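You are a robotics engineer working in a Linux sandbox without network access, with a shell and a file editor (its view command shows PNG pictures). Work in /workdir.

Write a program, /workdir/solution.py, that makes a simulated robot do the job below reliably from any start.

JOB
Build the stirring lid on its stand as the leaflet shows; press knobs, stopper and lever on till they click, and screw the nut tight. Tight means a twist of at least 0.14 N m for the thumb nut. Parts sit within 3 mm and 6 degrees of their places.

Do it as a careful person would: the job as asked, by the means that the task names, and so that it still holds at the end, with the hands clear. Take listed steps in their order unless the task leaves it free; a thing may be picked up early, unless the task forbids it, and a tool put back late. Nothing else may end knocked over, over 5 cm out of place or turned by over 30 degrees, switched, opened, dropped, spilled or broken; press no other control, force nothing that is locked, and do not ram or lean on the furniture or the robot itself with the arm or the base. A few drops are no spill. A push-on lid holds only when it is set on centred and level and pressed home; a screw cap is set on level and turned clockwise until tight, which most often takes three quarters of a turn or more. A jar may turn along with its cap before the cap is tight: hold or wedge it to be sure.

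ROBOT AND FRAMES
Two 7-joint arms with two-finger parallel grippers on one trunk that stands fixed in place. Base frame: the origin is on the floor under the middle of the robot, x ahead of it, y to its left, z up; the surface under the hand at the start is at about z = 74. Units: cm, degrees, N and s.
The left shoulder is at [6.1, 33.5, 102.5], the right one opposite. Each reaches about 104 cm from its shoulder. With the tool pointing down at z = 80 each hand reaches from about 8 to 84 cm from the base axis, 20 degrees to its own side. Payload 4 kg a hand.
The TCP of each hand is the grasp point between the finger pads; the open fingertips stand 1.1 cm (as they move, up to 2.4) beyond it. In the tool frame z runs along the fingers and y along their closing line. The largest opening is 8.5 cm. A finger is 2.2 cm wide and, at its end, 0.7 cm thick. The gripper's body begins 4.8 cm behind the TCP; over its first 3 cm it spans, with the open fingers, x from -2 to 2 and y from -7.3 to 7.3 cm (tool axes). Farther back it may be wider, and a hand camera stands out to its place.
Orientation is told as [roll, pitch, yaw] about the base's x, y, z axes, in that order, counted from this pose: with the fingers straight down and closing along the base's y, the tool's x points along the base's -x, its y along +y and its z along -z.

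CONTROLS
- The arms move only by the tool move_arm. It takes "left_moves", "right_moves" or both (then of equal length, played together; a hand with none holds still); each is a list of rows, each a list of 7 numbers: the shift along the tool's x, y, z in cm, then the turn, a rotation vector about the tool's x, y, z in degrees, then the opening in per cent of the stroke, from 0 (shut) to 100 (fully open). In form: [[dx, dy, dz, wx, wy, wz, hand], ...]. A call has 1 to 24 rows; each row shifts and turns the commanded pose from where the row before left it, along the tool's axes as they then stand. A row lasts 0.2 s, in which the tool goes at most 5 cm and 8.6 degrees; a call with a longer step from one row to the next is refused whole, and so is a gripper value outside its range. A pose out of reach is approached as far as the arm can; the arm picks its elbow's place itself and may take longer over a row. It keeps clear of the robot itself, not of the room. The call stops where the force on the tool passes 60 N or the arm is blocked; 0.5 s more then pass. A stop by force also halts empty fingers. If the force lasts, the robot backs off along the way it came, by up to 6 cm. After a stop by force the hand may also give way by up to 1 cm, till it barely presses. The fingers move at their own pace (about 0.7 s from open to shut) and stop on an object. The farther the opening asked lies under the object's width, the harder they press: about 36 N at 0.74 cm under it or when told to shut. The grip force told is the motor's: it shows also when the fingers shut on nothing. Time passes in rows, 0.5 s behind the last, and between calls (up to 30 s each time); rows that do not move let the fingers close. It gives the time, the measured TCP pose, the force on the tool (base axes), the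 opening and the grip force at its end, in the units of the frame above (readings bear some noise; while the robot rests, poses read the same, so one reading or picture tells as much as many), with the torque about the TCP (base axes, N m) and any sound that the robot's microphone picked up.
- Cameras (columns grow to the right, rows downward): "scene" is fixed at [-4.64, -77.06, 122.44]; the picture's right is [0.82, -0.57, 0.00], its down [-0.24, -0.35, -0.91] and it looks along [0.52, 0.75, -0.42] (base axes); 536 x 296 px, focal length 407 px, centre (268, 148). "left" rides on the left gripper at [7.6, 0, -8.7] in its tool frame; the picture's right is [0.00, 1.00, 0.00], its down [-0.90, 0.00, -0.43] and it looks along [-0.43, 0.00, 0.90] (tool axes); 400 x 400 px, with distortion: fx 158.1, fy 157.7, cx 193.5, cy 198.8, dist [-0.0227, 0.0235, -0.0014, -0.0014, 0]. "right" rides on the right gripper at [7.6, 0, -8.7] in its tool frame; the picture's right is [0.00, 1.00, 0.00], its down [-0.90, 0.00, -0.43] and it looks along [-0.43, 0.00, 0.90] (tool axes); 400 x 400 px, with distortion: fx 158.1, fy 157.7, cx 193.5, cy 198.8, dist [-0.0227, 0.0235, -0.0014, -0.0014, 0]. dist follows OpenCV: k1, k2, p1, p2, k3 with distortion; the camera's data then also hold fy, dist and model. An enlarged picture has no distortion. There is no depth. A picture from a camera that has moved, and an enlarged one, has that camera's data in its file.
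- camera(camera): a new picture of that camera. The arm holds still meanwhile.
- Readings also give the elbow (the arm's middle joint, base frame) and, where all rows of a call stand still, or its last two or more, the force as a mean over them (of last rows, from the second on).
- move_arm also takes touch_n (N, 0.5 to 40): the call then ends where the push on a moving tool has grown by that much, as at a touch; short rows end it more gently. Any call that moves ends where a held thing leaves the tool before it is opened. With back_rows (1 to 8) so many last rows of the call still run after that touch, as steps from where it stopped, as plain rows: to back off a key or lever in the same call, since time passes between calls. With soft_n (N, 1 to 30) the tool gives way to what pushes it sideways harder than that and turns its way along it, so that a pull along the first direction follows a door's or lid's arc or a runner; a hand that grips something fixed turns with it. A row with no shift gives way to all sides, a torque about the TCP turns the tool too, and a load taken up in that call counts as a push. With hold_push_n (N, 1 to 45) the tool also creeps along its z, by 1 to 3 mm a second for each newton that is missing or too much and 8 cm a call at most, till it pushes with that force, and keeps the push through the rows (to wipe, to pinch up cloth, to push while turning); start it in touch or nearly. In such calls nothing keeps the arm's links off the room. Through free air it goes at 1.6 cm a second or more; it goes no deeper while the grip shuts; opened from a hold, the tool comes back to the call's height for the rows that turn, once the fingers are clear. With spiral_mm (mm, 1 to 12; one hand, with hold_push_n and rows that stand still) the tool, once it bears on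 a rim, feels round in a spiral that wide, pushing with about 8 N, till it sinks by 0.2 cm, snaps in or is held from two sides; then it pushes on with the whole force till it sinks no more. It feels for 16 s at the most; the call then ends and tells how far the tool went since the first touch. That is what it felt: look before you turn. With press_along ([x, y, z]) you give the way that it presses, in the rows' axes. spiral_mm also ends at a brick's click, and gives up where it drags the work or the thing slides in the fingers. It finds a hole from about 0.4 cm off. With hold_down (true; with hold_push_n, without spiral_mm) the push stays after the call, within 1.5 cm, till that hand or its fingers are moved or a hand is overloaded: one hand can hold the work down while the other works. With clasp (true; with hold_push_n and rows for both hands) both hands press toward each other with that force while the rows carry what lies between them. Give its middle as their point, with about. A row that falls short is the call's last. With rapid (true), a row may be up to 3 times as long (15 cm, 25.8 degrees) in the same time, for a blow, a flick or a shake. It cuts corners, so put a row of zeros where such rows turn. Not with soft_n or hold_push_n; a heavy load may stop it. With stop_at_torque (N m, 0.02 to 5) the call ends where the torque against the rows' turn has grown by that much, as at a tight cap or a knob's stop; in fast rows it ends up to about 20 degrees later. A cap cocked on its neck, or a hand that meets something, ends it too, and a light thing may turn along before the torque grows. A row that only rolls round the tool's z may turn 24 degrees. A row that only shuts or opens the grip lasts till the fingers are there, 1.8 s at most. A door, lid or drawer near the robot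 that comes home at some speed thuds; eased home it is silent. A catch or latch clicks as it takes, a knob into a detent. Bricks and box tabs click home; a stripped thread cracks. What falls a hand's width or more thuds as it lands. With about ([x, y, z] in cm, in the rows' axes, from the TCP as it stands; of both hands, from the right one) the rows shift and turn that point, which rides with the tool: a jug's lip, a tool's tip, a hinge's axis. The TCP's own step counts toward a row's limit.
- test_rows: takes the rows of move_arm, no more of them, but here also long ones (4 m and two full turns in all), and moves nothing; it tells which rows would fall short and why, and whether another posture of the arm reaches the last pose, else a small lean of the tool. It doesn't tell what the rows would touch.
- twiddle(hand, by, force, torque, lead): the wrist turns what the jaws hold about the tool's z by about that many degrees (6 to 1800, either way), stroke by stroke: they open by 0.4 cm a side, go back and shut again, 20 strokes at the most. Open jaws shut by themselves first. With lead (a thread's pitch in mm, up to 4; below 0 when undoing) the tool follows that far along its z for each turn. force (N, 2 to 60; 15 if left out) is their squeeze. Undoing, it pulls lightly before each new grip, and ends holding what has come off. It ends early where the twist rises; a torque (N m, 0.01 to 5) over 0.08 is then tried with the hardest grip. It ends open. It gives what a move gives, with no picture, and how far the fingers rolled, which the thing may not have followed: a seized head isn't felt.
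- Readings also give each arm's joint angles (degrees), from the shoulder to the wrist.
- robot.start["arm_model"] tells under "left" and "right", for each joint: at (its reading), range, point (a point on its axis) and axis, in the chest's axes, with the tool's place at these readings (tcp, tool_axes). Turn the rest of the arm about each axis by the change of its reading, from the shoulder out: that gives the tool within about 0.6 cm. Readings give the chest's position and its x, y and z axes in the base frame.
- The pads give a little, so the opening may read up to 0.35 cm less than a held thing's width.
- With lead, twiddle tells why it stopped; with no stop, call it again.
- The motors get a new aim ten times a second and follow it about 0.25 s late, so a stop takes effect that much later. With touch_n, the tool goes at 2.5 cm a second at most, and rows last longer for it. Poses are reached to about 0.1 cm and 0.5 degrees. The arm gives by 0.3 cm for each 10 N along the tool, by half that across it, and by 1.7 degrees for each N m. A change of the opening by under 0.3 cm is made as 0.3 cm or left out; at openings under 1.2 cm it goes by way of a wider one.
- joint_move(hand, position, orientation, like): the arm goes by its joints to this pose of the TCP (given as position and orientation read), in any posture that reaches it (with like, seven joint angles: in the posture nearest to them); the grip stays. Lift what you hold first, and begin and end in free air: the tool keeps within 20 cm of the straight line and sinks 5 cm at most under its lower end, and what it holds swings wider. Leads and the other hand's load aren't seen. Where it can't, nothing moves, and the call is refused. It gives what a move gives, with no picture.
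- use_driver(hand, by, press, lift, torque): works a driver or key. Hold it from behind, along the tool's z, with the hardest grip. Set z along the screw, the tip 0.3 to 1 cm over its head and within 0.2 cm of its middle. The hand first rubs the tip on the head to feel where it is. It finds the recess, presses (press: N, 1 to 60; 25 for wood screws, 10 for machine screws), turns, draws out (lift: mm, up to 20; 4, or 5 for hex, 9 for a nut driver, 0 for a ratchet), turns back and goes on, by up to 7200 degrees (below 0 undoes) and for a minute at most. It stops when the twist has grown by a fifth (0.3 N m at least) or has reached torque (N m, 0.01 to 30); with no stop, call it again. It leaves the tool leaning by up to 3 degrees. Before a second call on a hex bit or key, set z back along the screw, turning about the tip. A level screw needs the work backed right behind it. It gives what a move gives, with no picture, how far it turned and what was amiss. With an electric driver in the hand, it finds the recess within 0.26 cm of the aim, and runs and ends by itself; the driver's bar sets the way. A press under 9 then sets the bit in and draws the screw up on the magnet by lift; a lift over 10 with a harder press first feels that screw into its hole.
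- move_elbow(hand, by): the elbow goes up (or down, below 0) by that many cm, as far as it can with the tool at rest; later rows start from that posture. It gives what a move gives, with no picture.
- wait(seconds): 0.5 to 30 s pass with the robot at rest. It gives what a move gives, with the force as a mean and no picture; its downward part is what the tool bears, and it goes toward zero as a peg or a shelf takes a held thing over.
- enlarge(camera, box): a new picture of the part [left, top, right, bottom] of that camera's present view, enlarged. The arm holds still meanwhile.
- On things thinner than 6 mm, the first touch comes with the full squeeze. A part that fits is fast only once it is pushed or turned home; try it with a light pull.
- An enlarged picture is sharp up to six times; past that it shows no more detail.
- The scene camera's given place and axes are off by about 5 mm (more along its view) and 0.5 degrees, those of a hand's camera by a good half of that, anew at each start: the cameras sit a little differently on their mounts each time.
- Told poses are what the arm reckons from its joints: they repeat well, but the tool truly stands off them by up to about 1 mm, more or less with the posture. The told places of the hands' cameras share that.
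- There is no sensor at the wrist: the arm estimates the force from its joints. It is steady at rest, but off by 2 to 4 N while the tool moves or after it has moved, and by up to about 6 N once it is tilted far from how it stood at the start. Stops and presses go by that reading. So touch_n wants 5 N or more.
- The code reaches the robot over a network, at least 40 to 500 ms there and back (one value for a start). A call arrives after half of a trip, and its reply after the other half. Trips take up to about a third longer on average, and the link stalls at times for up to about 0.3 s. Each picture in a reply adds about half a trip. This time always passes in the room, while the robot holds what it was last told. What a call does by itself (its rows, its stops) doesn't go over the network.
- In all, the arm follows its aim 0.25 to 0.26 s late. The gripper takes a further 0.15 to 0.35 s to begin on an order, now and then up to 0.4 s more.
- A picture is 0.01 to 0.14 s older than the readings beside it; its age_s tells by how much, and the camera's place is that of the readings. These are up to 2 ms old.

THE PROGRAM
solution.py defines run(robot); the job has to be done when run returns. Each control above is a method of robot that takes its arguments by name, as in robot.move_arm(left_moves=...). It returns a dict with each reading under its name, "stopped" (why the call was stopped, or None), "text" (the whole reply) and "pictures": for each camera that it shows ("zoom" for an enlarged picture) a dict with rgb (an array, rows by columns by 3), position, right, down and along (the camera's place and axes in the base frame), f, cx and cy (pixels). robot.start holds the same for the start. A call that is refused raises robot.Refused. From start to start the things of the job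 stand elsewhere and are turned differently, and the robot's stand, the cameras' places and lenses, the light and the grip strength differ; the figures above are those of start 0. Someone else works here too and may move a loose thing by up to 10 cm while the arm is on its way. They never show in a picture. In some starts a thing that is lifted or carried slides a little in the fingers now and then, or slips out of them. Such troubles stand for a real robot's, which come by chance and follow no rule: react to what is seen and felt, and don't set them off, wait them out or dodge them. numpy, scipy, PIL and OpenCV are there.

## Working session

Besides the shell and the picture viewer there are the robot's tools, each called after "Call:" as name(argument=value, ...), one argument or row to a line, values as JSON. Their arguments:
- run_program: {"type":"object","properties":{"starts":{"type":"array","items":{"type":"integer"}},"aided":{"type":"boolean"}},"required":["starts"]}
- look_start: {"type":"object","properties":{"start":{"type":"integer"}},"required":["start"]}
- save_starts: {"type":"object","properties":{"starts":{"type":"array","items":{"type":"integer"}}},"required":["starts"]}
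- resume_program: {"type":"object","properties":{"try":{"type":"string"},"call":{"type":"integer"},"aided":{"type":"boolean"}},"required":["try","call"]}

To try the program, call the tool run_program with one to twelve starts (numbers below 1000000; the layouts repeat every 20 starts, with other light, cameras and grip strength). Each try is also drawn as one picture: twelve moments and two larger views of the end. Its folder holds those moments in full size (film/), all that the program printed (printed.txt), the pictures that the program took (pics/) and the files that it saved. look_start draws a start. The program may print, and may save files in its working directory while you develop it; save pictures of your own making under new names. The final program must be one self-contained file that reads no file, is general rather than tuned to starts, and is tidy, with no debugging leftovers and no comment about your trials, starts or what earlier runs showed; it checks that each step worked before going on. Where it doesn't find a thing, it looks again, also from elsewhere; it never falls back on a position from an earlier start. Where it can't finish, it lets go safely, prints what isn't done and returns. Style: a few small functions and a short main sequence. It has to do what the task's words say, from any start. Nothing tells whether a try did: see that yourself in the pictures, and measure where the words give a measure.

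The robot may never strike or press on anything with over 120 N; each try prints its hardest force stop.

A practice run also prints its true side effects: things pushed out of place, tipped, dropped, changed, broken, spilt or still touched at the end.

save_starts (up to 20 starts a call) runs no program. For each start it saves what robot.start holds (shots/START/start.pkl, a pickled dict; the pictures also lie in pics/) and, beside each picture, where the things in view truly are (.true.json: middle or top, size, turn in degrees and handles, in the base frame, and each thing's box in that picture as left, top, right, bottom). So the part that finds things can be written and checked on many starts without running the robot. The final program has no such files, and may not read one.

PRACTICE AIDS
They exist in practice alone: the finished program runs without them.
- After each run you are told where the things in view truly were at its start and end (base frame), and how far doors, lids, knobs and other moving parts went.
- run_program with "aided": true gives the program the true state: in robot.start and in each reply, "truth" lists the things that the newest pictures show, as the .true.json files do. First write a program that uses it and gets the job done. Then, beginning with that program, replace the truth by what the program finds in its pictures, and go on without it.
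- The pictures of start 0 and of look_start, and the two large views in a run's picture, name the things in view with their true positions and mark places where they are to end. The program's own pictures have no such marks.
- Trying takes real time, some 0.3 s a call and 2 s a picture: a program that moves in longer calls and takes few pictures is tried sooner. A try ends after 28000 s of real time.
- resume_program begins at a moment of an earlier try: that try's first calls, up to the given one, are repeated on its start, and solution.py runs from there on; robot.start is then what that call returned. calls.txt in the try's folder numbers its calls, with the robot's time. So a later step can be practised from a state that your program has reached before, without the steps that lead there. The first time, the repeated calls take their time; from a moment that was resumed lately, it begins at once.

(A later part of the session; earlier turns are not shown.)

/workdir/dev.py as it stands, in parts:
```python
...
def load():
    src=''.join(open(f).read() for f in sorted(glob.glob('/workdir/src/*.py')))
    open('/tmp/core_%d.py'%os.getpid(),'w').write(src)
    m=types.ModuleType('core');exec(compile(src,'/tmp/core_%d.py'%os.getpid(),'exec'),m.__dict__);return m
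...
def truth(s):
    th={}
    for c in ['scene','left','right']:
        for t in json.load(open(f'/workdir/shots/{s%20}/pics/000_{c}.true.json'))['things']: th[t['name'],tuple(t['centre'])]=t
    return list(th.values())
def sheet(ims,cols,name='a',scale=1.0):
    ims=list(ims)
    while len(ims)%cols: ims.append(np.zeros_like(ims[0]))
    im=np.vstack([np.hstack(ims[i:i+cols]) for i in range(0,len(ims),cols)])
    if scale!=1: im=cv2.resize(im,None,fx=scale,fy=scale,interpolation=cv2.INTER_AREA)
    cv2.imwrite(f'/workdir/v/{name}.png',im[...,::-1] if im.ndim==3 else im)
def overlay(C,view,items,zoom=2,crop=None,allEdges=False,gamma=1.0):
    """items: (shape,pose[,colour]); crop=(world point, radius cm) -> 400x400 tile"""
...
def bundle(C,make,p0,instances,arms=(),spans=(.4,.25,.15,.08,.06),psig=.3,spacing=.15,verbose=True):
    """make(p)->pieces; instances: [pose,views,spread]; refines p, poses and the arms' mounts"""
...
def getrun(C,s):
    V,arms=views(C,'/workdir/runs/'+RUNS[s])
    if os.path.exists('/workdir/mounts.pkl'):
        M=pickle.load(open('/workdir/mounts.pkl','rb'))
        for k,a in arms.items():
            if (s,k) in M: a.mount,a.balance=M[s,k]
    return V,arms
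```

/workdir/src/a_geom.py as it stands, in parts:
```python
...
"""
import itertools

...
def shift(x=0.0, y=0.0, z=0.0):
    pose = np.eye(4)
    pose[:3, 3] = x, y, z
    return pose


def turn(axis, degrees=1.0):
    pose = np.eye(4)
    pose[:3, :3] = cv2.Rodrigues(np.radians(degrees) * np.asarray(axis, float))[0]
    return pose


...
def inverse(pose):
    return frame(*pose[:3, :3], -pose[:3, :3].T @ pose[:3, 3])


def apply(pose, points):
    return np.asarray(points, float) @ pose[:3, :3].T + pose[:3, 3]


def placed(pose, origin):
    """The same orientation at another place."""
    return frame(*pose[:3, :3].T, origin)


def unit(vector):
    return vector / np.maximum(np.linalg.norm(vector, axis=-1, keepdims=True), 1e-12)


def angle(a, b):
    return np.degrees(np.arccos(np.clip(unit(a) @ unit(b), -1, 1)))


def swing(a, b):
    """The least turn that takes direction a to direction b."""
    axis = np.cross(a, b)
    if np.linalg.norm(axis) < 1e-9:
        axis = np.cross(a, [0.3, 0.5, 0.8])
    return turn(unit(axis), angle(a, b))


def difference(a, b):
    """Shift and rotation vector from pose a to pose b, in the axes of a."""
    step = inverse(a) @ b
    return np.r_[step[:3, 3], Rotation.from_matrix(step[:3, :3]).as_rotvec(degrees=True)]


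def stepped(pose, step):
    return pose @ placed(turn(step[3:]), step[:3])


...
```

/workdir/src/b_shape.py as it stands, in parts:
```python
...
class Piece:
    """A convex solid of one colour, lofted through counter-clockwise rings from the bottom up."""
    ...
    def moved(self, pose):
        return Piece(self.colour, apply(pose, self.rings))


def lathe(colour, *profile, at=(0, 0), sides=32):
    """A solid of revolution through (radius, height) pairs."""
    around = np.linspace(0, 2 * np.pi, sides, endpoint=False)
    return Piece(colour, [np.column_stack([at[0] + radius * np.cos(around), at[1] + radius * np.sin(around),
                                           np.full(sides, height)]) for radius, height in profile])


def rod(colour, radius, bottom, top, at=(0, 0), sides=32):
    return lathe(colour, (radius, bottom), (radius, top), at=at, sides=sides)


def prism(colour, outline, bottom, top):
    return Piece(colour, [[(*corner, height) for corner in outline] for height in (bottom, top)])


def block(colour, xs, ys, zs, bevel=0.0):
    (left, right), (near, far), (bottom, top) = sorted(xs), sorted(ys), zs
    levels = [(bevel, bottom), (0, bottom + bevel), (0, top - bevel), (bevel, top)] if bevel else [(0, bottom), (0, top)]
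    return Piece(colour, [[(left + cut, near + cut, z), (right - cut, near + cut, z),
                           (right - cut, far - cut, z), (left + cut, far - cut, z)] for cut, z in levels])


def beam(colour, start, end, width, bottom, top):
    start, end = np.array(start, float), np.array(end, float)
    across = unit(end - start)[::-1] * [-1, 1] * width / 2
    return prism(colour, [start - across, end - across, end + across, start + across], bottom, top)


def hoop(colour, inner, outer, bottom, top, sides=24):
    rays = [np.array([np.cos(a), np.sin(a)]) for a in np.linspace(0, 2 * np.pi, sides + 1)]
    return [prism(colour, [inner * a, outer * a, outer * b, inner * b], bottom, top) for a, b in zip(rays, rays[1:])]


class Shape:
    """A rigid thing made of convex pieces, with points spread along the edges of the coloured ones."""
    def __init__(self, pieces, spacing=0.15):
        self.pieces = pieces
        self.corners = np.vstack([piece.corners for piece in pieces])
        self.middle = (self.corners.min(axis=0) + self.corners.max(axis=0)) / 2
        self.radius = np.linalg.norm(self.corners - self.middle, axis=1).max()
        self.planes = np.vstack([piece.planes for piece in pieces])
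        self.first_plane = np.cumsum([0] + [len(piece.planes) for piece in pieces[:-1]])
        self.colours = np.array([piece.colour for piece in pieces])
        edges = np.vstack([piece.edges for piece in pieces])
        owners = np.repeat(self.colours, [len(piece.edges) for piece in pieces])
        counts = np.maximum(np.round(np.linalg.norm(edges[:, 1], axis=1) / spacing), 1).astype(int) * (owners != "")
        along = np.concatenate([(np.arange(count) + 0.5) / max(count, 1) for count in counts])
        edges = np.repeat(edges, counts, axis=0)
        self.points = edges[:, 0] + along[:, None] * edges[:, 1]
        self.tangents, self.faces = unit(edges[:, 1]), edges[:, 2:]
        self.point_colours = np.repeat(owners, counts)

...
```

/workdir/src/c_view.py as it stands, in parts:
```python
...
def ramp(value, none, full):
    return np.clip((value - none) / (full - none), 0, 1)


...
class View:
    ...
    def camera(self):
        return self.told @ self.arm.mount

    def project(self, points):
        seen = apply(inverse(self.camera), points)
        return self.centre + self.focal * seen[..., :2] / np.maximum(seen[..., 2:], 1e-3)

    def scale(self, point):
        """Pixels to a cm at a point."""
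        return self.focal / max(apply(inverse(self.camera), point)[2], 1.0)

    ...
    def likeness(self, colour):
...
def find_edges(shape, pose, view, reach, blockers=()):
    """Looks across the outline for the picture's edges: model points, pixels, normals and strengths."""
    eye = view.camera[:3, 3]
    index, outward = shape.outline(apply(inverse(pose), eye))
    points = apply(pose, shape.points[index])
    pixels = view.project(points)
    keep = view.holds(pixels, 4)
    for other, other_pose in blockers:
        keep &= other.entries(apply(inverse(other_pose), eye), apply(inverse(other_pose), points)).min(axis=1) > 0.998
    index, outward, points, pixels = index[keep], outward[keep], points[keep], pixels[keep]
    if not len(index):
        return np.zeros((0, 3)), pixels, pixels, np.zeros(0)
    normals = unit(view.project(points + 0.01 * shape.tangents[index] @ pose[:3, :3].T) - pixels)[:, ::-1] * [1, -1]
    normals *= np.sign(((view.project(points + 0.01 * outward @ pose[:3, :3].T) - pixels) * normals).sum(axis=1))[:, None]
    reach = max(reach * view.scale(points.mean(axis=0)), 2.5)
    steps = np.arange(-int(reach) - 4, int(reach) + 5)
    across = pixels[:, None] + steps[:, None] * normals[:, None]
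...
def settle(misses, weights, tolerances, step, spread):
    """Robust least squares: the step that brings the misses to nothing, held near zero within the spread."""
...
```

View /workdir/v/a.png

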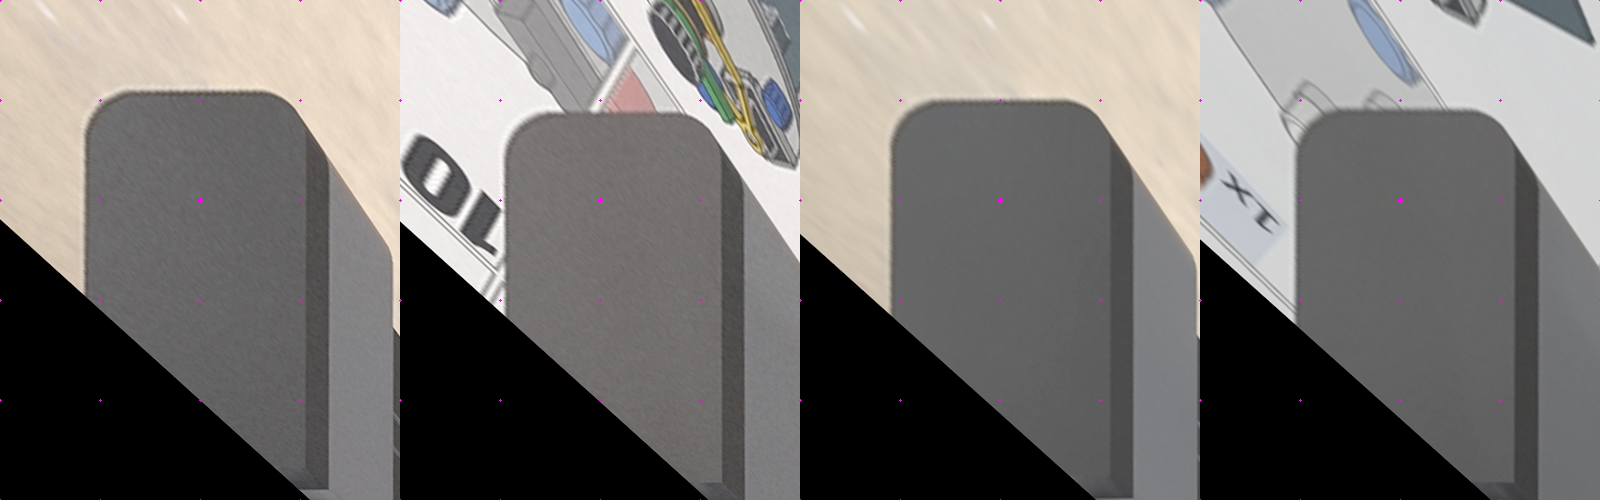

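```bash
cd /workdir && python3 - <<'E'
s=open('src/c_view.py').read()
a=s.index('FREE = ');s=s[:a]+'''def adjust(sightings, place, spread, reach, blockers=()):
    """Finds the step for which place(step) lays each (shape, view) on the picture's edges, and the share that agrees."""
    step = np.zeros(len(spread))
    scales = [view.scale(apply(pose, shape.middle)) for (shape, view), pose in zip(sightings, place(step))]

    def misses(step):
        return np.concatenate([((view.project(apply(pose, points)) - pixels) * normals).sum(axis=1)
                               for (_, view), pose, (points, pixels, normals, _) in zip(sightings, place(step), edges)])

    for span in (reach, reach * 0.6, reach * 0.35, 0.1, 0.06):
        edges = [find_edges(shape, pose, view, span, blockers) for (shape, view), pose in zip(sightings, place(step))]
        counts = [len(edge[3]) for edge in edges]
        if sum(counts) < 8:
            return step, 0.0
        strength = np.concatenate([edge[3] for edge in edges])
        tolerances = np.maximum(0.6 * span * np.repeat(scales, counts), 1.0)
        step = settle(misses, strength * 60 / np.maximum(np.repeat(counts, counts), 40), tolerances, step, np.array(spread))
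    return step, float(np.mean(strength * (abs(misses(step)) < 1.5 * tolerances)))


FREE = (1.0, 1.0, 1.0, 15.0, 15.0, 15.0)
LEVEL = (1.0, 1.0, 1.0, 0.01, 0.01, 15.0)


def fit(shape, pose, views, spread=FREE, axes=np.eye(4), reach=0.4, blockers=()):
    """Moves a shape, within a spread along some axes, onto the pictures; gives the pose and the share that agrees."""
    pivot = placed(axes, apply(pose, shape.middle))
    local = inverse(pivot) @ pose
    step, share = adjust([(shape, view) for view in views], lambda step: [stepped(pivot, step) @ local] * len(views),
                         spread, reach, blockers)
    return stepped(pivot, step) @ local, share


def patch(shape, view, middle, slack):
    """The map from a picture's pixels to those of a small patch round a thing, the patch's size and its rim."""
    span = 1.3 * shape.radius + 0.4
    density = min(40 / span, 24)
    zoom, half = density / view.scale(middle), int((span + slack) * density)
    return zoom, half - zoom * view.project(middle), 2 * half + 1, max(int(0.3 * density), 2)


def stencil(shape, pose, view, zoom, offset, size, rim):
    """Weights that add up how a colour fills a shape's silhouette, less how it fills the rim round it."""
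    mask = np.zeros((size, size), np.uint8)
    corners = (16 * (zoom * view.project(apply(pose, shape.corners)) + offset)).astype(np.int32)
    for piece, pixels in zip(shape.pieces, np.split(corners, shape.first_corner[1:])):
        if piece.colour == shape.colours[0]:
            cv2.fillConvexPoly(mask, cv2.convexHull(pixels), 1, cv2.LINE_8, 4)
    band = cv2.dilate(mask, cv2.getStructuringElement(cv2.MORPH_ELLIPSE, (2 * rim + 1, 2 * rim + 1))) - mask
    return (mask / max(mask.sum(), 1) - band / max(band.sum(), 1)).astype(np.float32)


def match(shape, turns, middle, views, slack):
    """Slides a shape's silhouettes over the pictures, turn by turn; gives (score, pose) pairs, the best first."""
    frames = [patch(shape, view, middle, 0.0) for view in views]
    wide = [patch(shape, view, middle, slack) for view in views]
    likes = [cv2.warpAffine(view.likeness(shape.colours[0]), np.column_stack([zoom * np.eye(2), offset]), (size, size))
             for view, (zoom, offset, size, _) in zip(views, wide)]
    found = []
    for pose in turns:
        pose = placed(pose, middle - pose[:3, :3] @ shape.middle)
        normal, pull, total = 0.001 * np.eye(3), 0.001 * middle, 0.0
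        for view, like, small in zip(views, likes, frames):
            scores = cv2.matchTemplate(like, stencil(shape, pose, view, *small), cv2.TM_CCORR)
            _, score, _, spot = cv2.minMaxLoc(scores)
            pixel = view.project(middle) + (np.array(spot) - len(scores) // 2) / small[0]
            ray = view.camera[:3, :3] @ unit(np.r_[pixel - view.centre, view.focal])
            across = np.eye(3) - np.outer(ray, ray)
            normal, pull, total = normal + across, pull + across @ view.camera[:3, 3], total + score
        found.append((total / len(views), shift(*(np.linalg.solve(normal, pull) - middle)) @ pose))
    return sorted(found, key=lambda pair: -pair[0])
'''
s=s.replace('''    for other, other_pose in blockers:
''','''    for other, other_pose in [*blockers] + [(fingers(view.width), view.tool)] * (shape is not fingers(view.width)):
''')
open('src/c_view.py','w').write(s)
s=open('src/b_shape.py').read()
s=s.replace('''        self.colours = np.array''','''        self.first_corner = np.cumsum([0] + [len(piece.corners) for piece in pieces[:-1]])
        self.colours = np.array''')
s+='''

def fingertip(width):
    """How far the fingertips stand beyond the TCP at an opening."""
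    return np.sqrt(5.715 ** 2 - (width / 2 - 0.55) ** 2) - 3.356


@functools.cache
def fingers(width):
    """The fingers in the tool frame: two pads with rounded ends, each with a wider part behind it."""
    arc = np.radians(np.arange(0, 91, 18))
    corner = np.column_stack([0.6 + 0.5 * np.cos(arc), 0.5 * np.sin(arc) - 0.5])
    pad = prism("dark", [(1.1, -3.75), *corner, *corner[::-1] * [-1, 1], (-1.1, -3.75)], -0.74, 0)
    back = Piece("", [block("", (-1.1, 1.1), (-5.0, -0.9), (-1.4, 0)).rings[0],
                      block("", (-0.75, 0.75), (-5.0, -0.3), (-0.74, 0)).rings[0]])
    sides = [turn(Z, yaw) @ shift(0, width / 2, fingertip(width)) @ turn(X, 90) for yaw in (0, 180)]
    return Shape([piece.moved(side) for side in sides for piece in (pad, back)], 0.1)
'''
open('src/b_shape.py','w').write(s)
s=open('src/a_geom.py').read()
s=s.replace('import itertools','import functools\nimport itertools')
open('src/a_geom.py','w').write(s)
E
cat > t1.py <<'E'
import dev,numpy as np,cv2,pickle,glob
C=dev.load()
np.set_printoptions(precision=2,suppress=True,linewidth=170)
STAND=C.Shape(C.hoop('white',5.02,5.75,8.18,8.2)+[C.block('slate',(-7.25,9.75),(-7,7),(.18,1.0),.06),C.block('',(6.4,7.6),(-2,2),(0,8.9))],.5)
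M={};ims=[];D=[]
for s in dev.RUNS:
    V,arms=dev.getrun(C,s)
    th={t['name']:np.array(t['centre']) for t in dev.truth(s)};w=th['thrust washer']
    for side,a in arms.items():
        old=a.mount;T=C.shift(w[0]+.5,w[1]+16.72,74)@C.turn(C.Z,-90)
        vs=[v for v in V if v.tag=='stand' and v.arm.side==side];fs=[v for v in V if v.tag=='finger' and v.arm.side==side]
        def place(st):
            a.mount=C.stepped(np.eye(4),st[:6]);return [C.stepped(T,st[6:])]*len(vs)+[v.tool for v in fs]
        st,sh=C.adjust([(STAND,v) for v in vs]+[(C.fingers(v.width),v) for v in fs],place,(.25,.25,.4,.3,.3,.3,1,1,1,.01,.01,5),.6)
        place(st);print(s,side,'%.2f'%sh,st[:6],st[6:],st[:6]-C.difference(np.eye(4),old));D.append(np.r_[st[6:],st[:6]-C.difference(np.eye(4),old)])
        if s in(0,7): ims+=[dev.overlay(C,v,[(C.fingers(v.width),v.tool)],zoom=1) for v in fs]
print(np.mean(D,0),np.std(D,0))
dev.sheet(ims,4)
E
python3 t1.py
```

```text
0 left 0.85 [ 0.2   0.3   0.17  0.05  0.02 -0.12] [-0.01  0.06 -0.03  0.    0.   -0.05] [ 0.02  0.09 -0.02  0.2  -0.06 -0.02]
0 right 0.82 [-0.02  0.2  -0.18  0.35  0.39 -0.05] [-0.01  0.01  0.01  0.    0.    0.  ] [-0.08  0.05  0.01  0.1   0.14  0.03]
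1 left 0.81 [-0.21 -0.05 -0.08 -0.06  0.18  0.13] [-0.04  0.04 -0.04  0.    0.    0.11] [-0.08 -0.05  0.03 -0.07  0.16 -0.01]
1 right 0.35 [ 0.16  0.15 -0.62  0.25 -0.19  3.37] [-0.62  0.66  0.52  0.    0.   -2.86] [ 0.22  0.21 -0.52 -0.03 -0.03  3.49]
2 left 0.82 [-0.11  0.2  -0.03  0.11  0.15  0.16] [ 0.04 -0.04 -0.01 -0.    0.   -0.01] [-0.08  0.04  0.01  0.09  0.15  0.02]
2 right 0.71 [-0.05 -0.01 -0.01 -0.13 -0.24  0.4 ] [ 0.04 -0.01  0.02  0.    0.   -0.11] [ 0.03 -0.04 -0.03 -0.02 -0.11  0.39]
4 left 0.77 [ 0.35  0.03 -0.36 -0.22  0.28  0.09] [-0.04 -0.02 -0.01  0.    0.    0.13] [-0.08 -0.05  0.02 -0.1   0.13 -0.01]
4 right 0.79 [-0.03  0.02  0.04  0.37 -0.47 -0.22] [-0.05  0.    0.07  0.    0.    0.03] [ 0.07  0.09 -0.09  0.13 -0.14 -0.08]
7 left 0.82 [-0.31  0.12 -0.09  0.1  -0.05  0.09] [0.01 0.01 0.01 0.   0.   0.09] [-0.01  0.03  0.01  0.07  0.01  0.01]
7 right 0.82 [ 0.1   0.11 -0.43 -0.07  0.1   0.01] [-0.    0.04 -0.05  0.    0.    0.09] [-0.04  0.01  0.03  0.01  0.08 -0.09]
11 left 0.84 [ 0.22  0.25 -0.05 -0.03 -0.13 -0.16] [-0.01  0.04  0.02  0.    0.    0.02] [ 0.03 -0.02 -0.01 -0.04 -0.08  0.06]
11 right 0.78 [ 0.26  0.08  0.01  0.08  0.17 -0.05] [-0.03  0.03  0.04  0.    0.   -0.  ] [-0.05 -0.02 -0.05 -0.01  0.1   0.08]
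13 left 0.83 [ 0.13 -0.02  0.2  -0.31 -0.02 -0.04] [ 0.01  0.03  0.01  0.    0.   -0.02] [-0.   -0.05 -0.03 -0.12  0.01  0.05]
13 right 0.69 [ 0.02  0.12 -0.    0.06 -0.23  0.43] [-0.09 -0.03  0.12  0.    0.   -0.3 ] [ 0.09  0.06 -0.09  0.21 -0.08  0.59]
14 left 0.76 [-0.29 -0.16  0.12 -0.06 -0.23 -0.2 ] [ 0.01 -0.03  0.02 -0.    0.    0.02] [-0.12 -0.03 -0.01 -0.06  0.16 -0.05]
14 right 0.78 [ 0.09  0.14  0.04 -0.31 -0.03 -0.18] [ 0.06 -0.03  0.03 -0.    0.    0.02] [-0.08 -0.03 -0.04 -0.08  0.06 -0.08]
16 left 0.85 [-0.4  -0.06 -0.12  0.13  0.14 -0.04] [0.05 0.04 0.04 0.   0.   0.05] [-0.1  -0.02 -0.04 -0.06  0.18  0.12]
16 right 0.79 [-0.37  0.08 -0.03 -0.05 -0.1   0.14] [-0.01  0.03  0.06  0.    0.   -0.06] [ 0.03 -0.05 -0.1  -0.17 -0.09  0.23]
[-0.04  0.05  0.05  0.    0.   -0.16 -0.01  0.01 -0.05  0.    0.03  0.26] [0.15 0.15 0.12 0.   0.   0.66 0.08 0.07 0.12 0.11 0.11 0.8 ]
```

View /workdir/v/a.png

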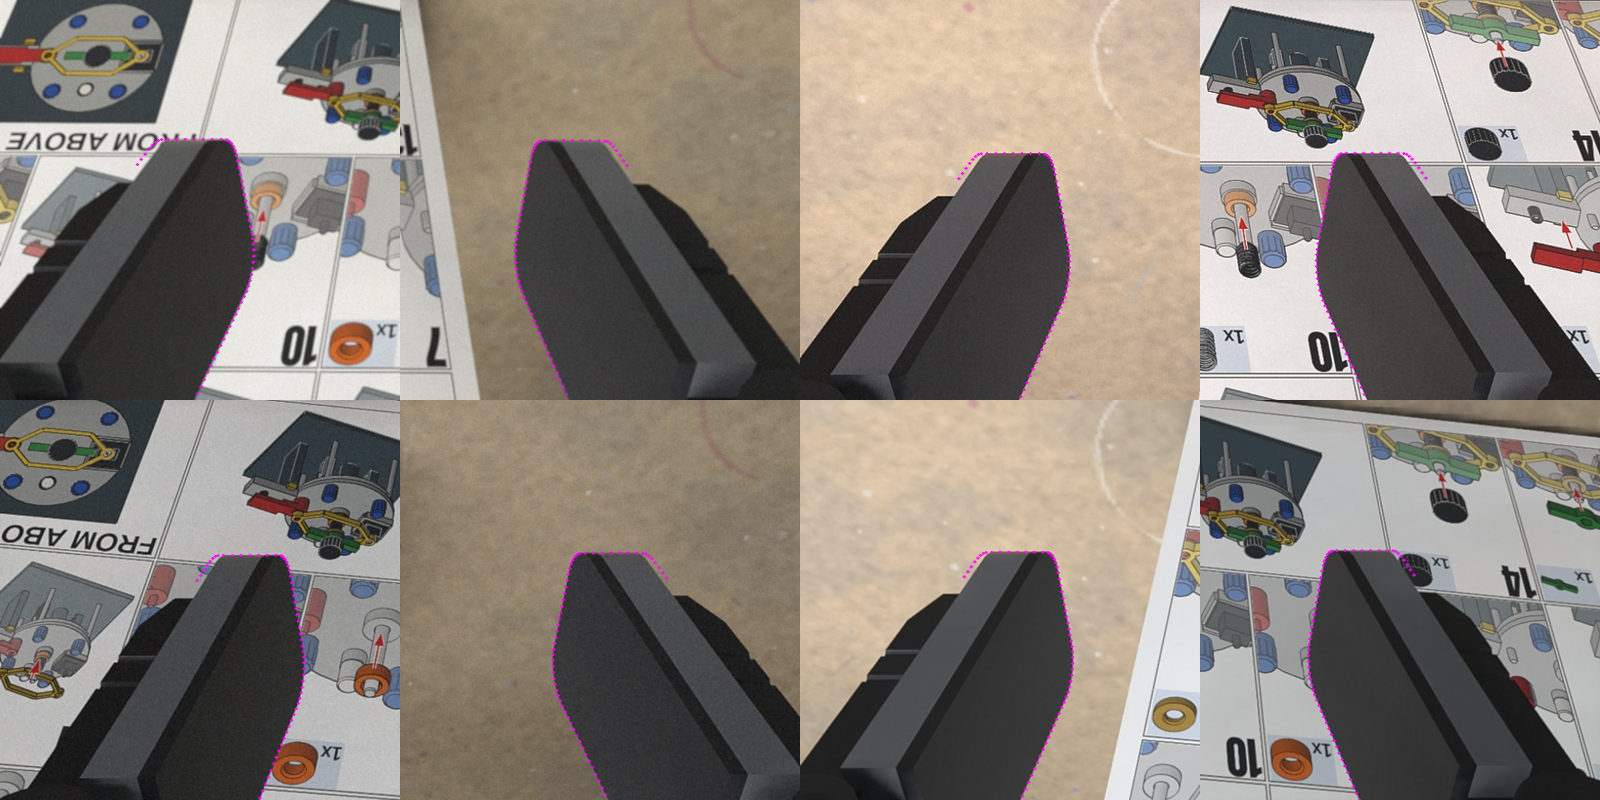

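```bash
cd /workdir && sed -i 's/-0\.74, 0/-0.65, 0/g' src/b_shape.py && sed -i 's/^        place(st);print/        place(st);M[s,side]=(a.mount if sh>.72 else old),a.balance;print/; s/(.25,.25,.4,.3,.3,.3,1,1,1,.01,.01,5),.6)/(.25,.25,.4,.3,.3,.3,1,1,1,.01,.01,5),.4)/' t1.py && echo "pickle.dump(M,open('mounts.pkl','wb'))" >> t1.py && python3 t1.py | cut -c1-100
cat > meas.py <<'E'
import dev,numpy as np,cv2,pickle,glob,sys,time
C=dev.load()
from types import SimpleNamespace
globals().update({k:getattr(C,k) for k in('lathe','rod','block','beam','hoop','prism','turn','shift','X','Y','Z','Shape')})
np.set_printoptions(precision=2,suppress=True,linewidth=170)
def roundturns():
    return [turn(Z,y)@turn(Y,t) for t in range(0,181,30) for y in (range(0,360,20) if 0<t<180 else [0])]
def boxturns(step=15):
    return [turn(Z,y)@R for R in (np.eye(4),turn(X,90),turn(X,-90)) for y in range(0,360,step)]
def flat(step=10): return [turn(Z,y) for y in range(0,360,step)]
K={
'clamp knob':(lambda p:[lathe('blue',(p[0],0),(p[0],p[1]),(p[2],p[3]))],[.75,1.75,.55,1.95],roundturns()),
'thumb nut':(lambda p:[lathe('dark',(p[4],0),(p[0],.25),(p[0],p[1]),(p[2],p[3]))],[1.2,1.45,.75,1.7,1.15],roundturns()),
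'shaft seal':(lambda p:[rod('orange',p[0],0,p[1])],[.95,.8],roundturns()),
'thrust washer':(lambda p:[rod('yellow',p[0],0,p[1])],[1.05,.4],[np.eye(4)]),
'vent stopper':(lambda p:[lathe('white',(p[0],p[1]),(p[0],p[2]),(p[3],p[4])),lathe('white',(p[5],0),(p[6],p[7]),(p[6],p[1]))],[.65,.8,2.1,.55,2.2,.25,.35,.15],roundturns()),
'short spring':(lambda p:[rod('gold coil',p[0],0,p[1])],[.5,1.15],[np.eye(4)]),
'long spring':(lambda p:[rod('steel coil',p[0],0,p[1])],[.7,1.8],[np.eye(4)]),
'drive bar':(lambda p:[rod('green',p[0],0,p[1]),block('green',(-p[2],p[2]),(-p[3],p[3]),(p[4],p[5]),.06)],[.9,1,3,.4,0,1],flat()),
'spout shutter':(lambda p:[block('dark',(-p[0],p[0]),(-p[1],p[1]),(0,p[2]),.03),block('dark',(p[8]-p[3],p[8]+p[3]),(-p[4],p[4]),(.2,p[5]),.06),rod('dark',p[6],1,p[7],at=(p[9],0))],[1.5,1.4,.3,.8,.6,1.7,.25,2.5,0,0],flat()),
'thumb lever':(lambda p:[rod('red',p[0],0,p[1]),rod('red',p[2],2,p[3]),block('red',(.5,p[4]),(-p[5],p[5]),(p[6],p[7]),.06),block('red',(p[8],p[9]),(-p[10],p[10]),(p[11],p[12]),.06)],[.8,2.2,.25,3.0,2.4,.6,1.1,1.9,2.2,5.8,.9,1.6,2.2],boxturns()),
'link frame':(lambda p:[rod('yellow',p[0],0,p[1],at=(x*p[2],0)) for x in(-1,1)]+[beam('yellow',(x*(p[2]-.4),y*p[7]),(x*p[3],y*p[4]),p[5],0,p[6]) for x in(-1,1) for y in(-1,1)]+[beam('yellow',(-p[3],y*p[4]),(p[3],y*p[4]),p[5],0,p[6]) for y in(-1,1)],[.7,.7,4.3,2,1.9,.4,.7,.3],flat()),
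}
def instances(name,make,p,turns,runs=dev.RUNS):
    S=Shape(make(p));I=[]
    for s in runs:
        V,arms=dev.getrun(C,s)
        for t in dev.truth(s):
            if t['name']!=name: continue
            c=np.array(t['centre']);vs=[v for v in V if v.tag==name and np.linalg.norm(v.project(c)-200)<60]
            if len(vs)<2: continue
            t0=time.time();F=C.match(S,turns,c,vs,.6)
            if F[0][0]<.3: print('  poor',s,F[0][0]);continue
            R=[C.fit(S,T,vs) for sc,T in F[:4]];T,sh=max(R,key=lambda r:r[1])
            print('  ',s,'%.2f %.2f'%(F[0][0],sh),'tilt %.1f (%d)'%(C.angle(T[:3,2],Z),t['tilt']),C.apply(T,S.middle)-c,'%.1fs'%(time.time()-t0))
            if t['tilt']==0 and C.angle(T[:3,2],Z)<10:
                T=C.swing(T[:3,2],Z)@C.placed(T,[0,0,0]);T=C.placed(T,c-T[:3,:3]@S.middle);T=C.fit(S,T,vs,C.LEVEL)[0];I.append([T,vs,(1,1,1,.01,.01,15)])
            elif abs(C.angle(T[:3,2],Z)-t['tilt'])<10: I.append([T,vs,C.FREE])
    return I
if __name__=='__main__':
    ims=[]
    for name in sys.argv[1:]:
        make,p,turns=K[name];print(name)
        I=instances(name,make,p,turns)
        p=dev.bundle(C,make,p,I,spans=(.25,.15,.1,.06,.06));S=Shape(make(p))
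        print('foot',np.array([i[0][2,3] for i in I if i[0][2,2]>.99]))
        for i in (I[0],I[-1],I[len(I)//2]):
            ims+=[dev.overlay(C,v,[(S,i[0])],2,(C.apply(i[0],S.middle),S.radius*1.3),allEdges=True,gamma=.7) for v in i[1][:2]]
    dev.sheet(ims,6,scale=.75)
E
python3 meas.py 'clamp knob' 'thumb nut' 'shaft seal' 'vent stopper'
```

```text
0 left 0.85 [ 0.2   0.3   0.17  0.05  0.04 -0.12] [-0.01  0.06 -0.03  0.    0.   -0.07] [ 0.02  0.09
0 right 0.82 [-0.03  0.21 -0.18  0.36  0.39 -0.05] [-0.01  0.02  0.01  0.    0.    0.  ] [-0.08  0.0
1 left 0.81 [-0.21 -0.04 -0.08 -0.05  0.18  0.11] [-0.04  0.05 -0.04  0.    0.    0.12] [-0.08 -0.04
1 right 0.80 [-0.26 -0.07 -0.15  0.21  0.08 -0.03] [ 0.03 -0.    0.06  0.    0.    0.1 ] [-0.19 -0.0
2 left 0.82 [-0.11  0.2  -0.02  0.12  0.15  0.16] [ 0.04 -0.03 -0.01  0.    0.   -0.  ] [-0.08  0.05
2 right 0.75 [-0.06 -0.03 -0.01 -0.19 -0.21  0.35] [ 0.06 -0.02  0.01  0.    0.   -0.09] [ 0.02 -0.0
4 left 0.78 [ 0.35  0.04 -0.36 -0.21  0.28  0.08] [-0.04 -0.02 -0.02  0.    0.    0.13] [-0.08 -0.05
4 right 0.80 [-0.03  0.03  0.04  0.4  -0.47 -0.22] [-0.05  0.01  0.07  0.    0.    0.01] [ 0.07  0.1
7 left 0.82 [-0.32  0.13 -0.09  0.11 -0.04  0.09] [0.01 0.02 0.01 0.   0.   0.09] [-0.01  0.04  0.02
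7 right 0.82 [ 0.1   0.12 -0.43 -0.06  0.11 -0.  ] [-0.    0.04 -0.05  0.    0.    0.08] [-0.04  0.0
11 left 0.85 [ 0.22  0.26 -0.04 -0.02 -0.11 -0.18] [-0.    0.04  0.02  0.    0.    0.03] [ 0.03 -0.0
11 right 0.79 [ 0.26  0.07  0.02  0.03  0.17 -0.03] [-0.02  0.06  0.04  0.    0.   -0.05] [-0.05 -0.
13 left 0.84 [ 0.13 -0.02  0.21 -0.3  -0.02 -0.04] [ 0.01  0.03  0.01  0.    0.   -0.01] [-0.01 -0.0
13 right 0.78 [-0.04  0.04  0.07 -0.21 -0.15  0.  ] [ 0.04 -0.07  0.01  0.    0.    0.07] [ 0.03 -0.
14 left 0.77 [-0.29 -0.15  0.12 -0.05 -0.22 -0.22] [ 0.01 -0.03  0.02 -0.    0.    0.04] [-0.12 -0.0
14 right 0.79 [ 0.08  0.14  0.04 -0.34 -0.01 -0.17] [ 0.06 -0.01  0.03 -0.    0.    0.02] [-0.08 -0.
16 left 0.86 [-0.4  -0.05 -0.12  0.15  0.16 -0.04] [0.05 0.04 0.04 0.   0.   0.03] [-0.11 -0.01 -0.0
16 right 0.80 [-0.38  0.09 -0.03 -0.04 -0.09  0.14] [-0.02  0.04  0.06  0.    0.   -0.07] [ 0.03 -0.
[ 0.01  0.01  0.01  0.    0.    0.02 -0.04 -0.   -0.02 -0.01  0.06  0.04] [0.03 0.03 0.03 0.   0.   
clamp knob
   0 0.77 0.68 tilt 10.9 (0) [0.01 0.06 0.21] 0.4s
   0 0.89 0.73 tilt 87.5 (90) [-0.07 -0.06  0.27] 0.4s
   0 0.80 0.70 tilt 176.7 (0) [-0.05 -0.01  0.01] 0.4s
   0 0.86 0.76 tilt 79.1 (90) [ 0.01 -0.12  0.22] 0.4s
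   1 0.84 0.79 tilt 88.3 (90) [-0.04 -0.04  0.19] 0.8s
   1 0.85 0.69 tilt 88.1 (90) [ 0.04 -0.01  0.17] 0.7s
   1 0.80 0.78 tilt 1.9 (0) [-0.02 -0.01  0.16] 0.4s
   1 0.87 0.75 tilt 89.6 (90) [0.03 0.03 0.19] 0.5s
   2 0.78 0.56 tilt 4.1 (180) [-0.04 -0.05  0.23] 0.5s
   2 0.77 0.65 tilt 7.7 (0) [-0.04 -0.16  0.16] 0.3s
   2 0.91 0.66 tilt 77.9 (90) [ 0.02 -0.08  0.19] 0.5s
   2 0.82 0.64 tilt 81.8 (87) [-0.09 -0.01  0.16] 0.5s
   4 0.84 0.80 tilt 89.3 (90) [-0.08  0.04  0.17] 0.5s
   4 0.84 0.74 tilt 88.3 (90) [0.04 0.07 0.22] 0.5s
   4 0.88 0.67 tilt 89.2 (90) [0.06 0.04 0.21] 0.5s
   4 0.84 0.79 tilt 88.4 (90) [0.04 0.02 0.23] 0.6s
   7 0.86 0.74 tilt 86.5 (90) [-0.04 -0.08  0.15] 0.7s
   7 0.85 0.57 tilt 91.7 (90) [ 0.08 -0.1   0.18] 0.7s
   7 0.87 0.72 tilt 88.1 (90) [0.07 0.03 0.14] 0.7s
   7 0.89 0.60 tilt 87.7 (90) [-0.03  0.01  0.04] 0.7s
   11 0.89 0.80 tilt 89.8 (90) [-0.01  0.05  0.15] 0.7s
   11 0.79 0.57 tilt 2.2 (0) [0.04 0.05 0.15] 0.4s
   11 0.83 0.78 tilt 87.7 (90) [0.08 0.01 0.17] 0.7s
   11 0.68 0.53 tilt 2.5 (0) [ 0.12 -0.05  0.12] 0.7s
   13 0.74 0.63 tilt 175.7 (0) [-0.01 -0.02 -0.08] 0.7s
   13 0.89 0.86 tilt 86.2 (90) [-0.09 -0.03  0.19] 0.7s
   13 0.88 0.65 tilt 89.3 (90) [-0.07  0.07  0.17] 0.7s
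   13 0.89 0.72 tilt 89.3 (90) [-0.12 -0.07  0.16] 0.7s
   14 0.88 0.77 tilt 86.2 (87) [-0.03  0.02  0.21] 0.7s
   14 0.92 0.87 tilt 89.7 (90) [-0.01  0.03  0.18] 0.7s
   14 0.89 0.60 tilt 91.5 (90) [0.02 0.02 0.26] 0.7s
   14 0.81 0.61 tilt 176.8 (180) [-0.02 -0.05  0.09] 0.7s
   16 0.82 0.70 tilt 83.2 (87) [0.03 0.09 0.07] 0.7s
   16 0.81 0.67 tilt 88.3 (90) [ 0.02 -0.01  0.23] 0.7s
   16 0.86 0.74 tilt 90.9 (90) [0.12 0.01 0.16] 0.7s
   16 0.85 0.79 tilt 92.1 (90) [0.   0.07 0.15] 0.7s
inliers 0.96 rms 0.95 p [0.789, 1.729, 0.571, 1.947]
foot [75.34 75.31 75.35 74.15]
thumb nut
   0 0.80 0.62 tilt 26.2 (0) [-0.02  0.04  0.52] 0.3s
   1 0.80 0.38 tilt 28.4 (0) [-0.03  0.05  0.46] 0.6s
   2 0.79 0.49 tilt 12.8 (0) [-0.15 -0.02  0.28] 0.7s
   4 0.83 0.62 tilt 4.7 (180) [0.07 0.02 0.36] 0.5s
   7 0.80 0.59 tilt 92.7 (90) [ 0.04 -0.01  0.17] 0.7s
   11 0.79 0.59 tilt 175.4 (180) [-0.    0.02  0.15] 0.7s
   13 0.84 0.73 tilt 43.1 (46) [-0.05 -0.05  0.2 ] 0.7s
   14 0.80 0.43 tilt 19.7 (0) [-0.11  0.03  0.48] 0.7s
   16 0.79 0.44 tilt 23.3 (0) [0.08 0.03 0.43] 0.7s
inliers 0.96 rms 0.84 p [1.234, 1.429, 1.089, 1.587, 1.209]
foot []
shaft seal
   0 0.68 0.81 tilt 4.5 (0) [-0.03  0.02  0.16] 0.4s
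   1 0.75 0.98 tilt 1.5 (0) [ 0.03 -0.01  0.13] 0.4s
   2 0.84 0.95 tilt 3.8 (0) [-0.07 -0.01  0.08] 0.4s
   4 0.78 0.92 tilt 2.4 (180) [ 0.03 -0.04  0.12] 0.5s
   7 0.81 0.88 tilt 3.6 (0) [ 0.07  0.03 -0.02] 0.4s
   11 0.81 0.89 tilt 49.0 (50) [ 0.07  0.08 -0.03] 0.7s
   13 0.82 0.93 tilt 46.6 (47) [-0.02  0.02  0.02] 0.6s
   14 0.83 0.89 tilt 90.3 (90) [-0.   -0.07  0.14] 0.4s
   16 0.80 0.94 tilt 3.1 (0) [-0.02  0.07  0.13] 0.4s
inliers 0.98 rms 0.85 p [0.959, 0.821]
foot [75.34 75.31 75.26 75.15 75.32]
vent stopper
   0 0.83 0.83 tilt 85.8 (90) [ 0.06 -0.04  0.1 ] 0.4s
   1 0.84 0.95 tilt 88.7 (90) [0.02 0.02 0.15] 0.4s
   2 0.83 0.87 tilt 87.3 (90) [-0.07  0.    0.11] 0.4s
   4 0.76 0.73 tilt 89.8 (90) [ 0.01 -0.05  0.15] 0.3s
   7 0.79 0.91 tilt 178.9 (0) [ 0.03 -0.05  0.66] 0.4s
   11 0.85 0.87 tilt 87.8 (90) [0.06 0.01 0.17] 0.4s
   13 0.83 0.83 tilt 91.2 (90) [-0.08  0.03  0.15] 0.4s
   14 0.82 0.74 tilt 58.1 (90) [-0.01 -0.15  0.45] 0.3s
   16 0.74 0.77 tilt 90.9 (90) [0.04 0.   0.14] 0.4s
inliers 0.98 rms 0.55 p [0.656, 0.754, 2.051, 0.533, 2.168, 0.296, 0.383, 0.159]
foot []
```

View /workdir/v/a.png

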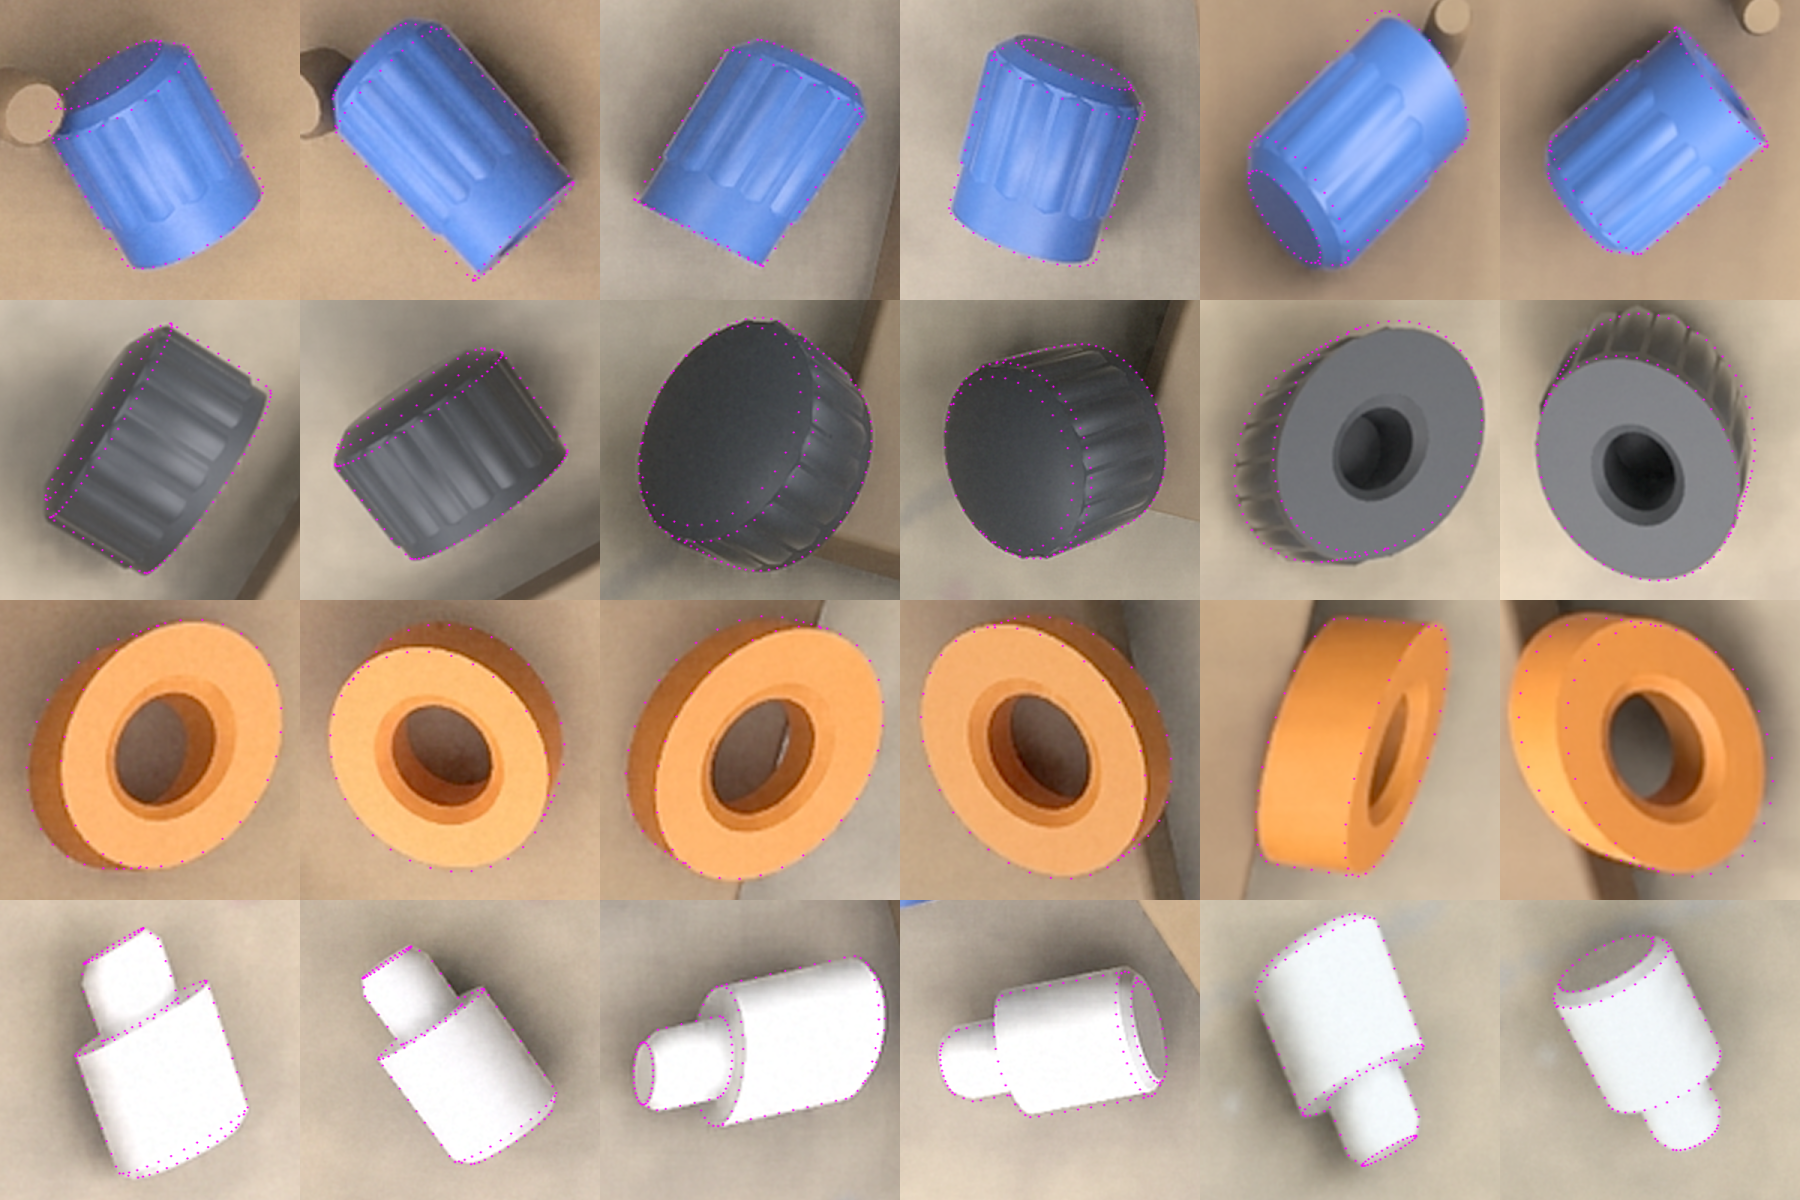

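```bash
cd /workdir && sed -i 's/- 3\.356/- 3.226/' src/b_shape.py && sed -i "s/5.02,5.75,8.18,8.2)/5.02,5.75,8.02,8.04)/; s/(.18,1.0),.06)/(0,.84),.06)/" t1.py && cp t1.py cal.py && python3 cal.py | tail -1 && python3 - <<'E'
import dev,numpy as np,cv2
C=dev.load();ims=[]
for s,k,i in((0,'thumb nut',0),(1,'thumb nut',1),(11,'thumb nut',1),(13,'thumb nut',0),(4,'spout shutter',0),(2,'long spring',0),(2,'short spring',0),(7,'stirring paddle',0)):
    V,arms=dev.getrun(C,s);v=[v for v in V if v.tag==k][i]
    l=np.log(v.smooth*v.arm.balance+6);light=l.mean(2);light-=np.median(light);w=l[...,0]-l[...,2]
    cm=lambda a,lo,hi:cv2.applyColorMap((255*C.ramp(a,lo,hi)).astype('u1'),cv2.COLORMAP_JET)[...,::-1]
    cr=(lambda a:a) if k=='stirring paddle' else (lambda a:cv2.resize(np.ascontiguousarray(a[100:300,100:300]),(400,400)))
    ims+=[cr(v.rgb),cr(cm(light,-1.5,.5)),cr(cm(w,-.2,.8))]
dev.sheet(ims,6,scale=.62)
E
```

```text
[-0.03  0.06  0.11  0.    0.   -0.21  0.04 -0.07  0.06 -0.08 -0.03  0.2 ] [0.14 0.16 0.15 0.   0.   0.9  0.12 0.1  0.17 0.29 0.13 0.79]
```

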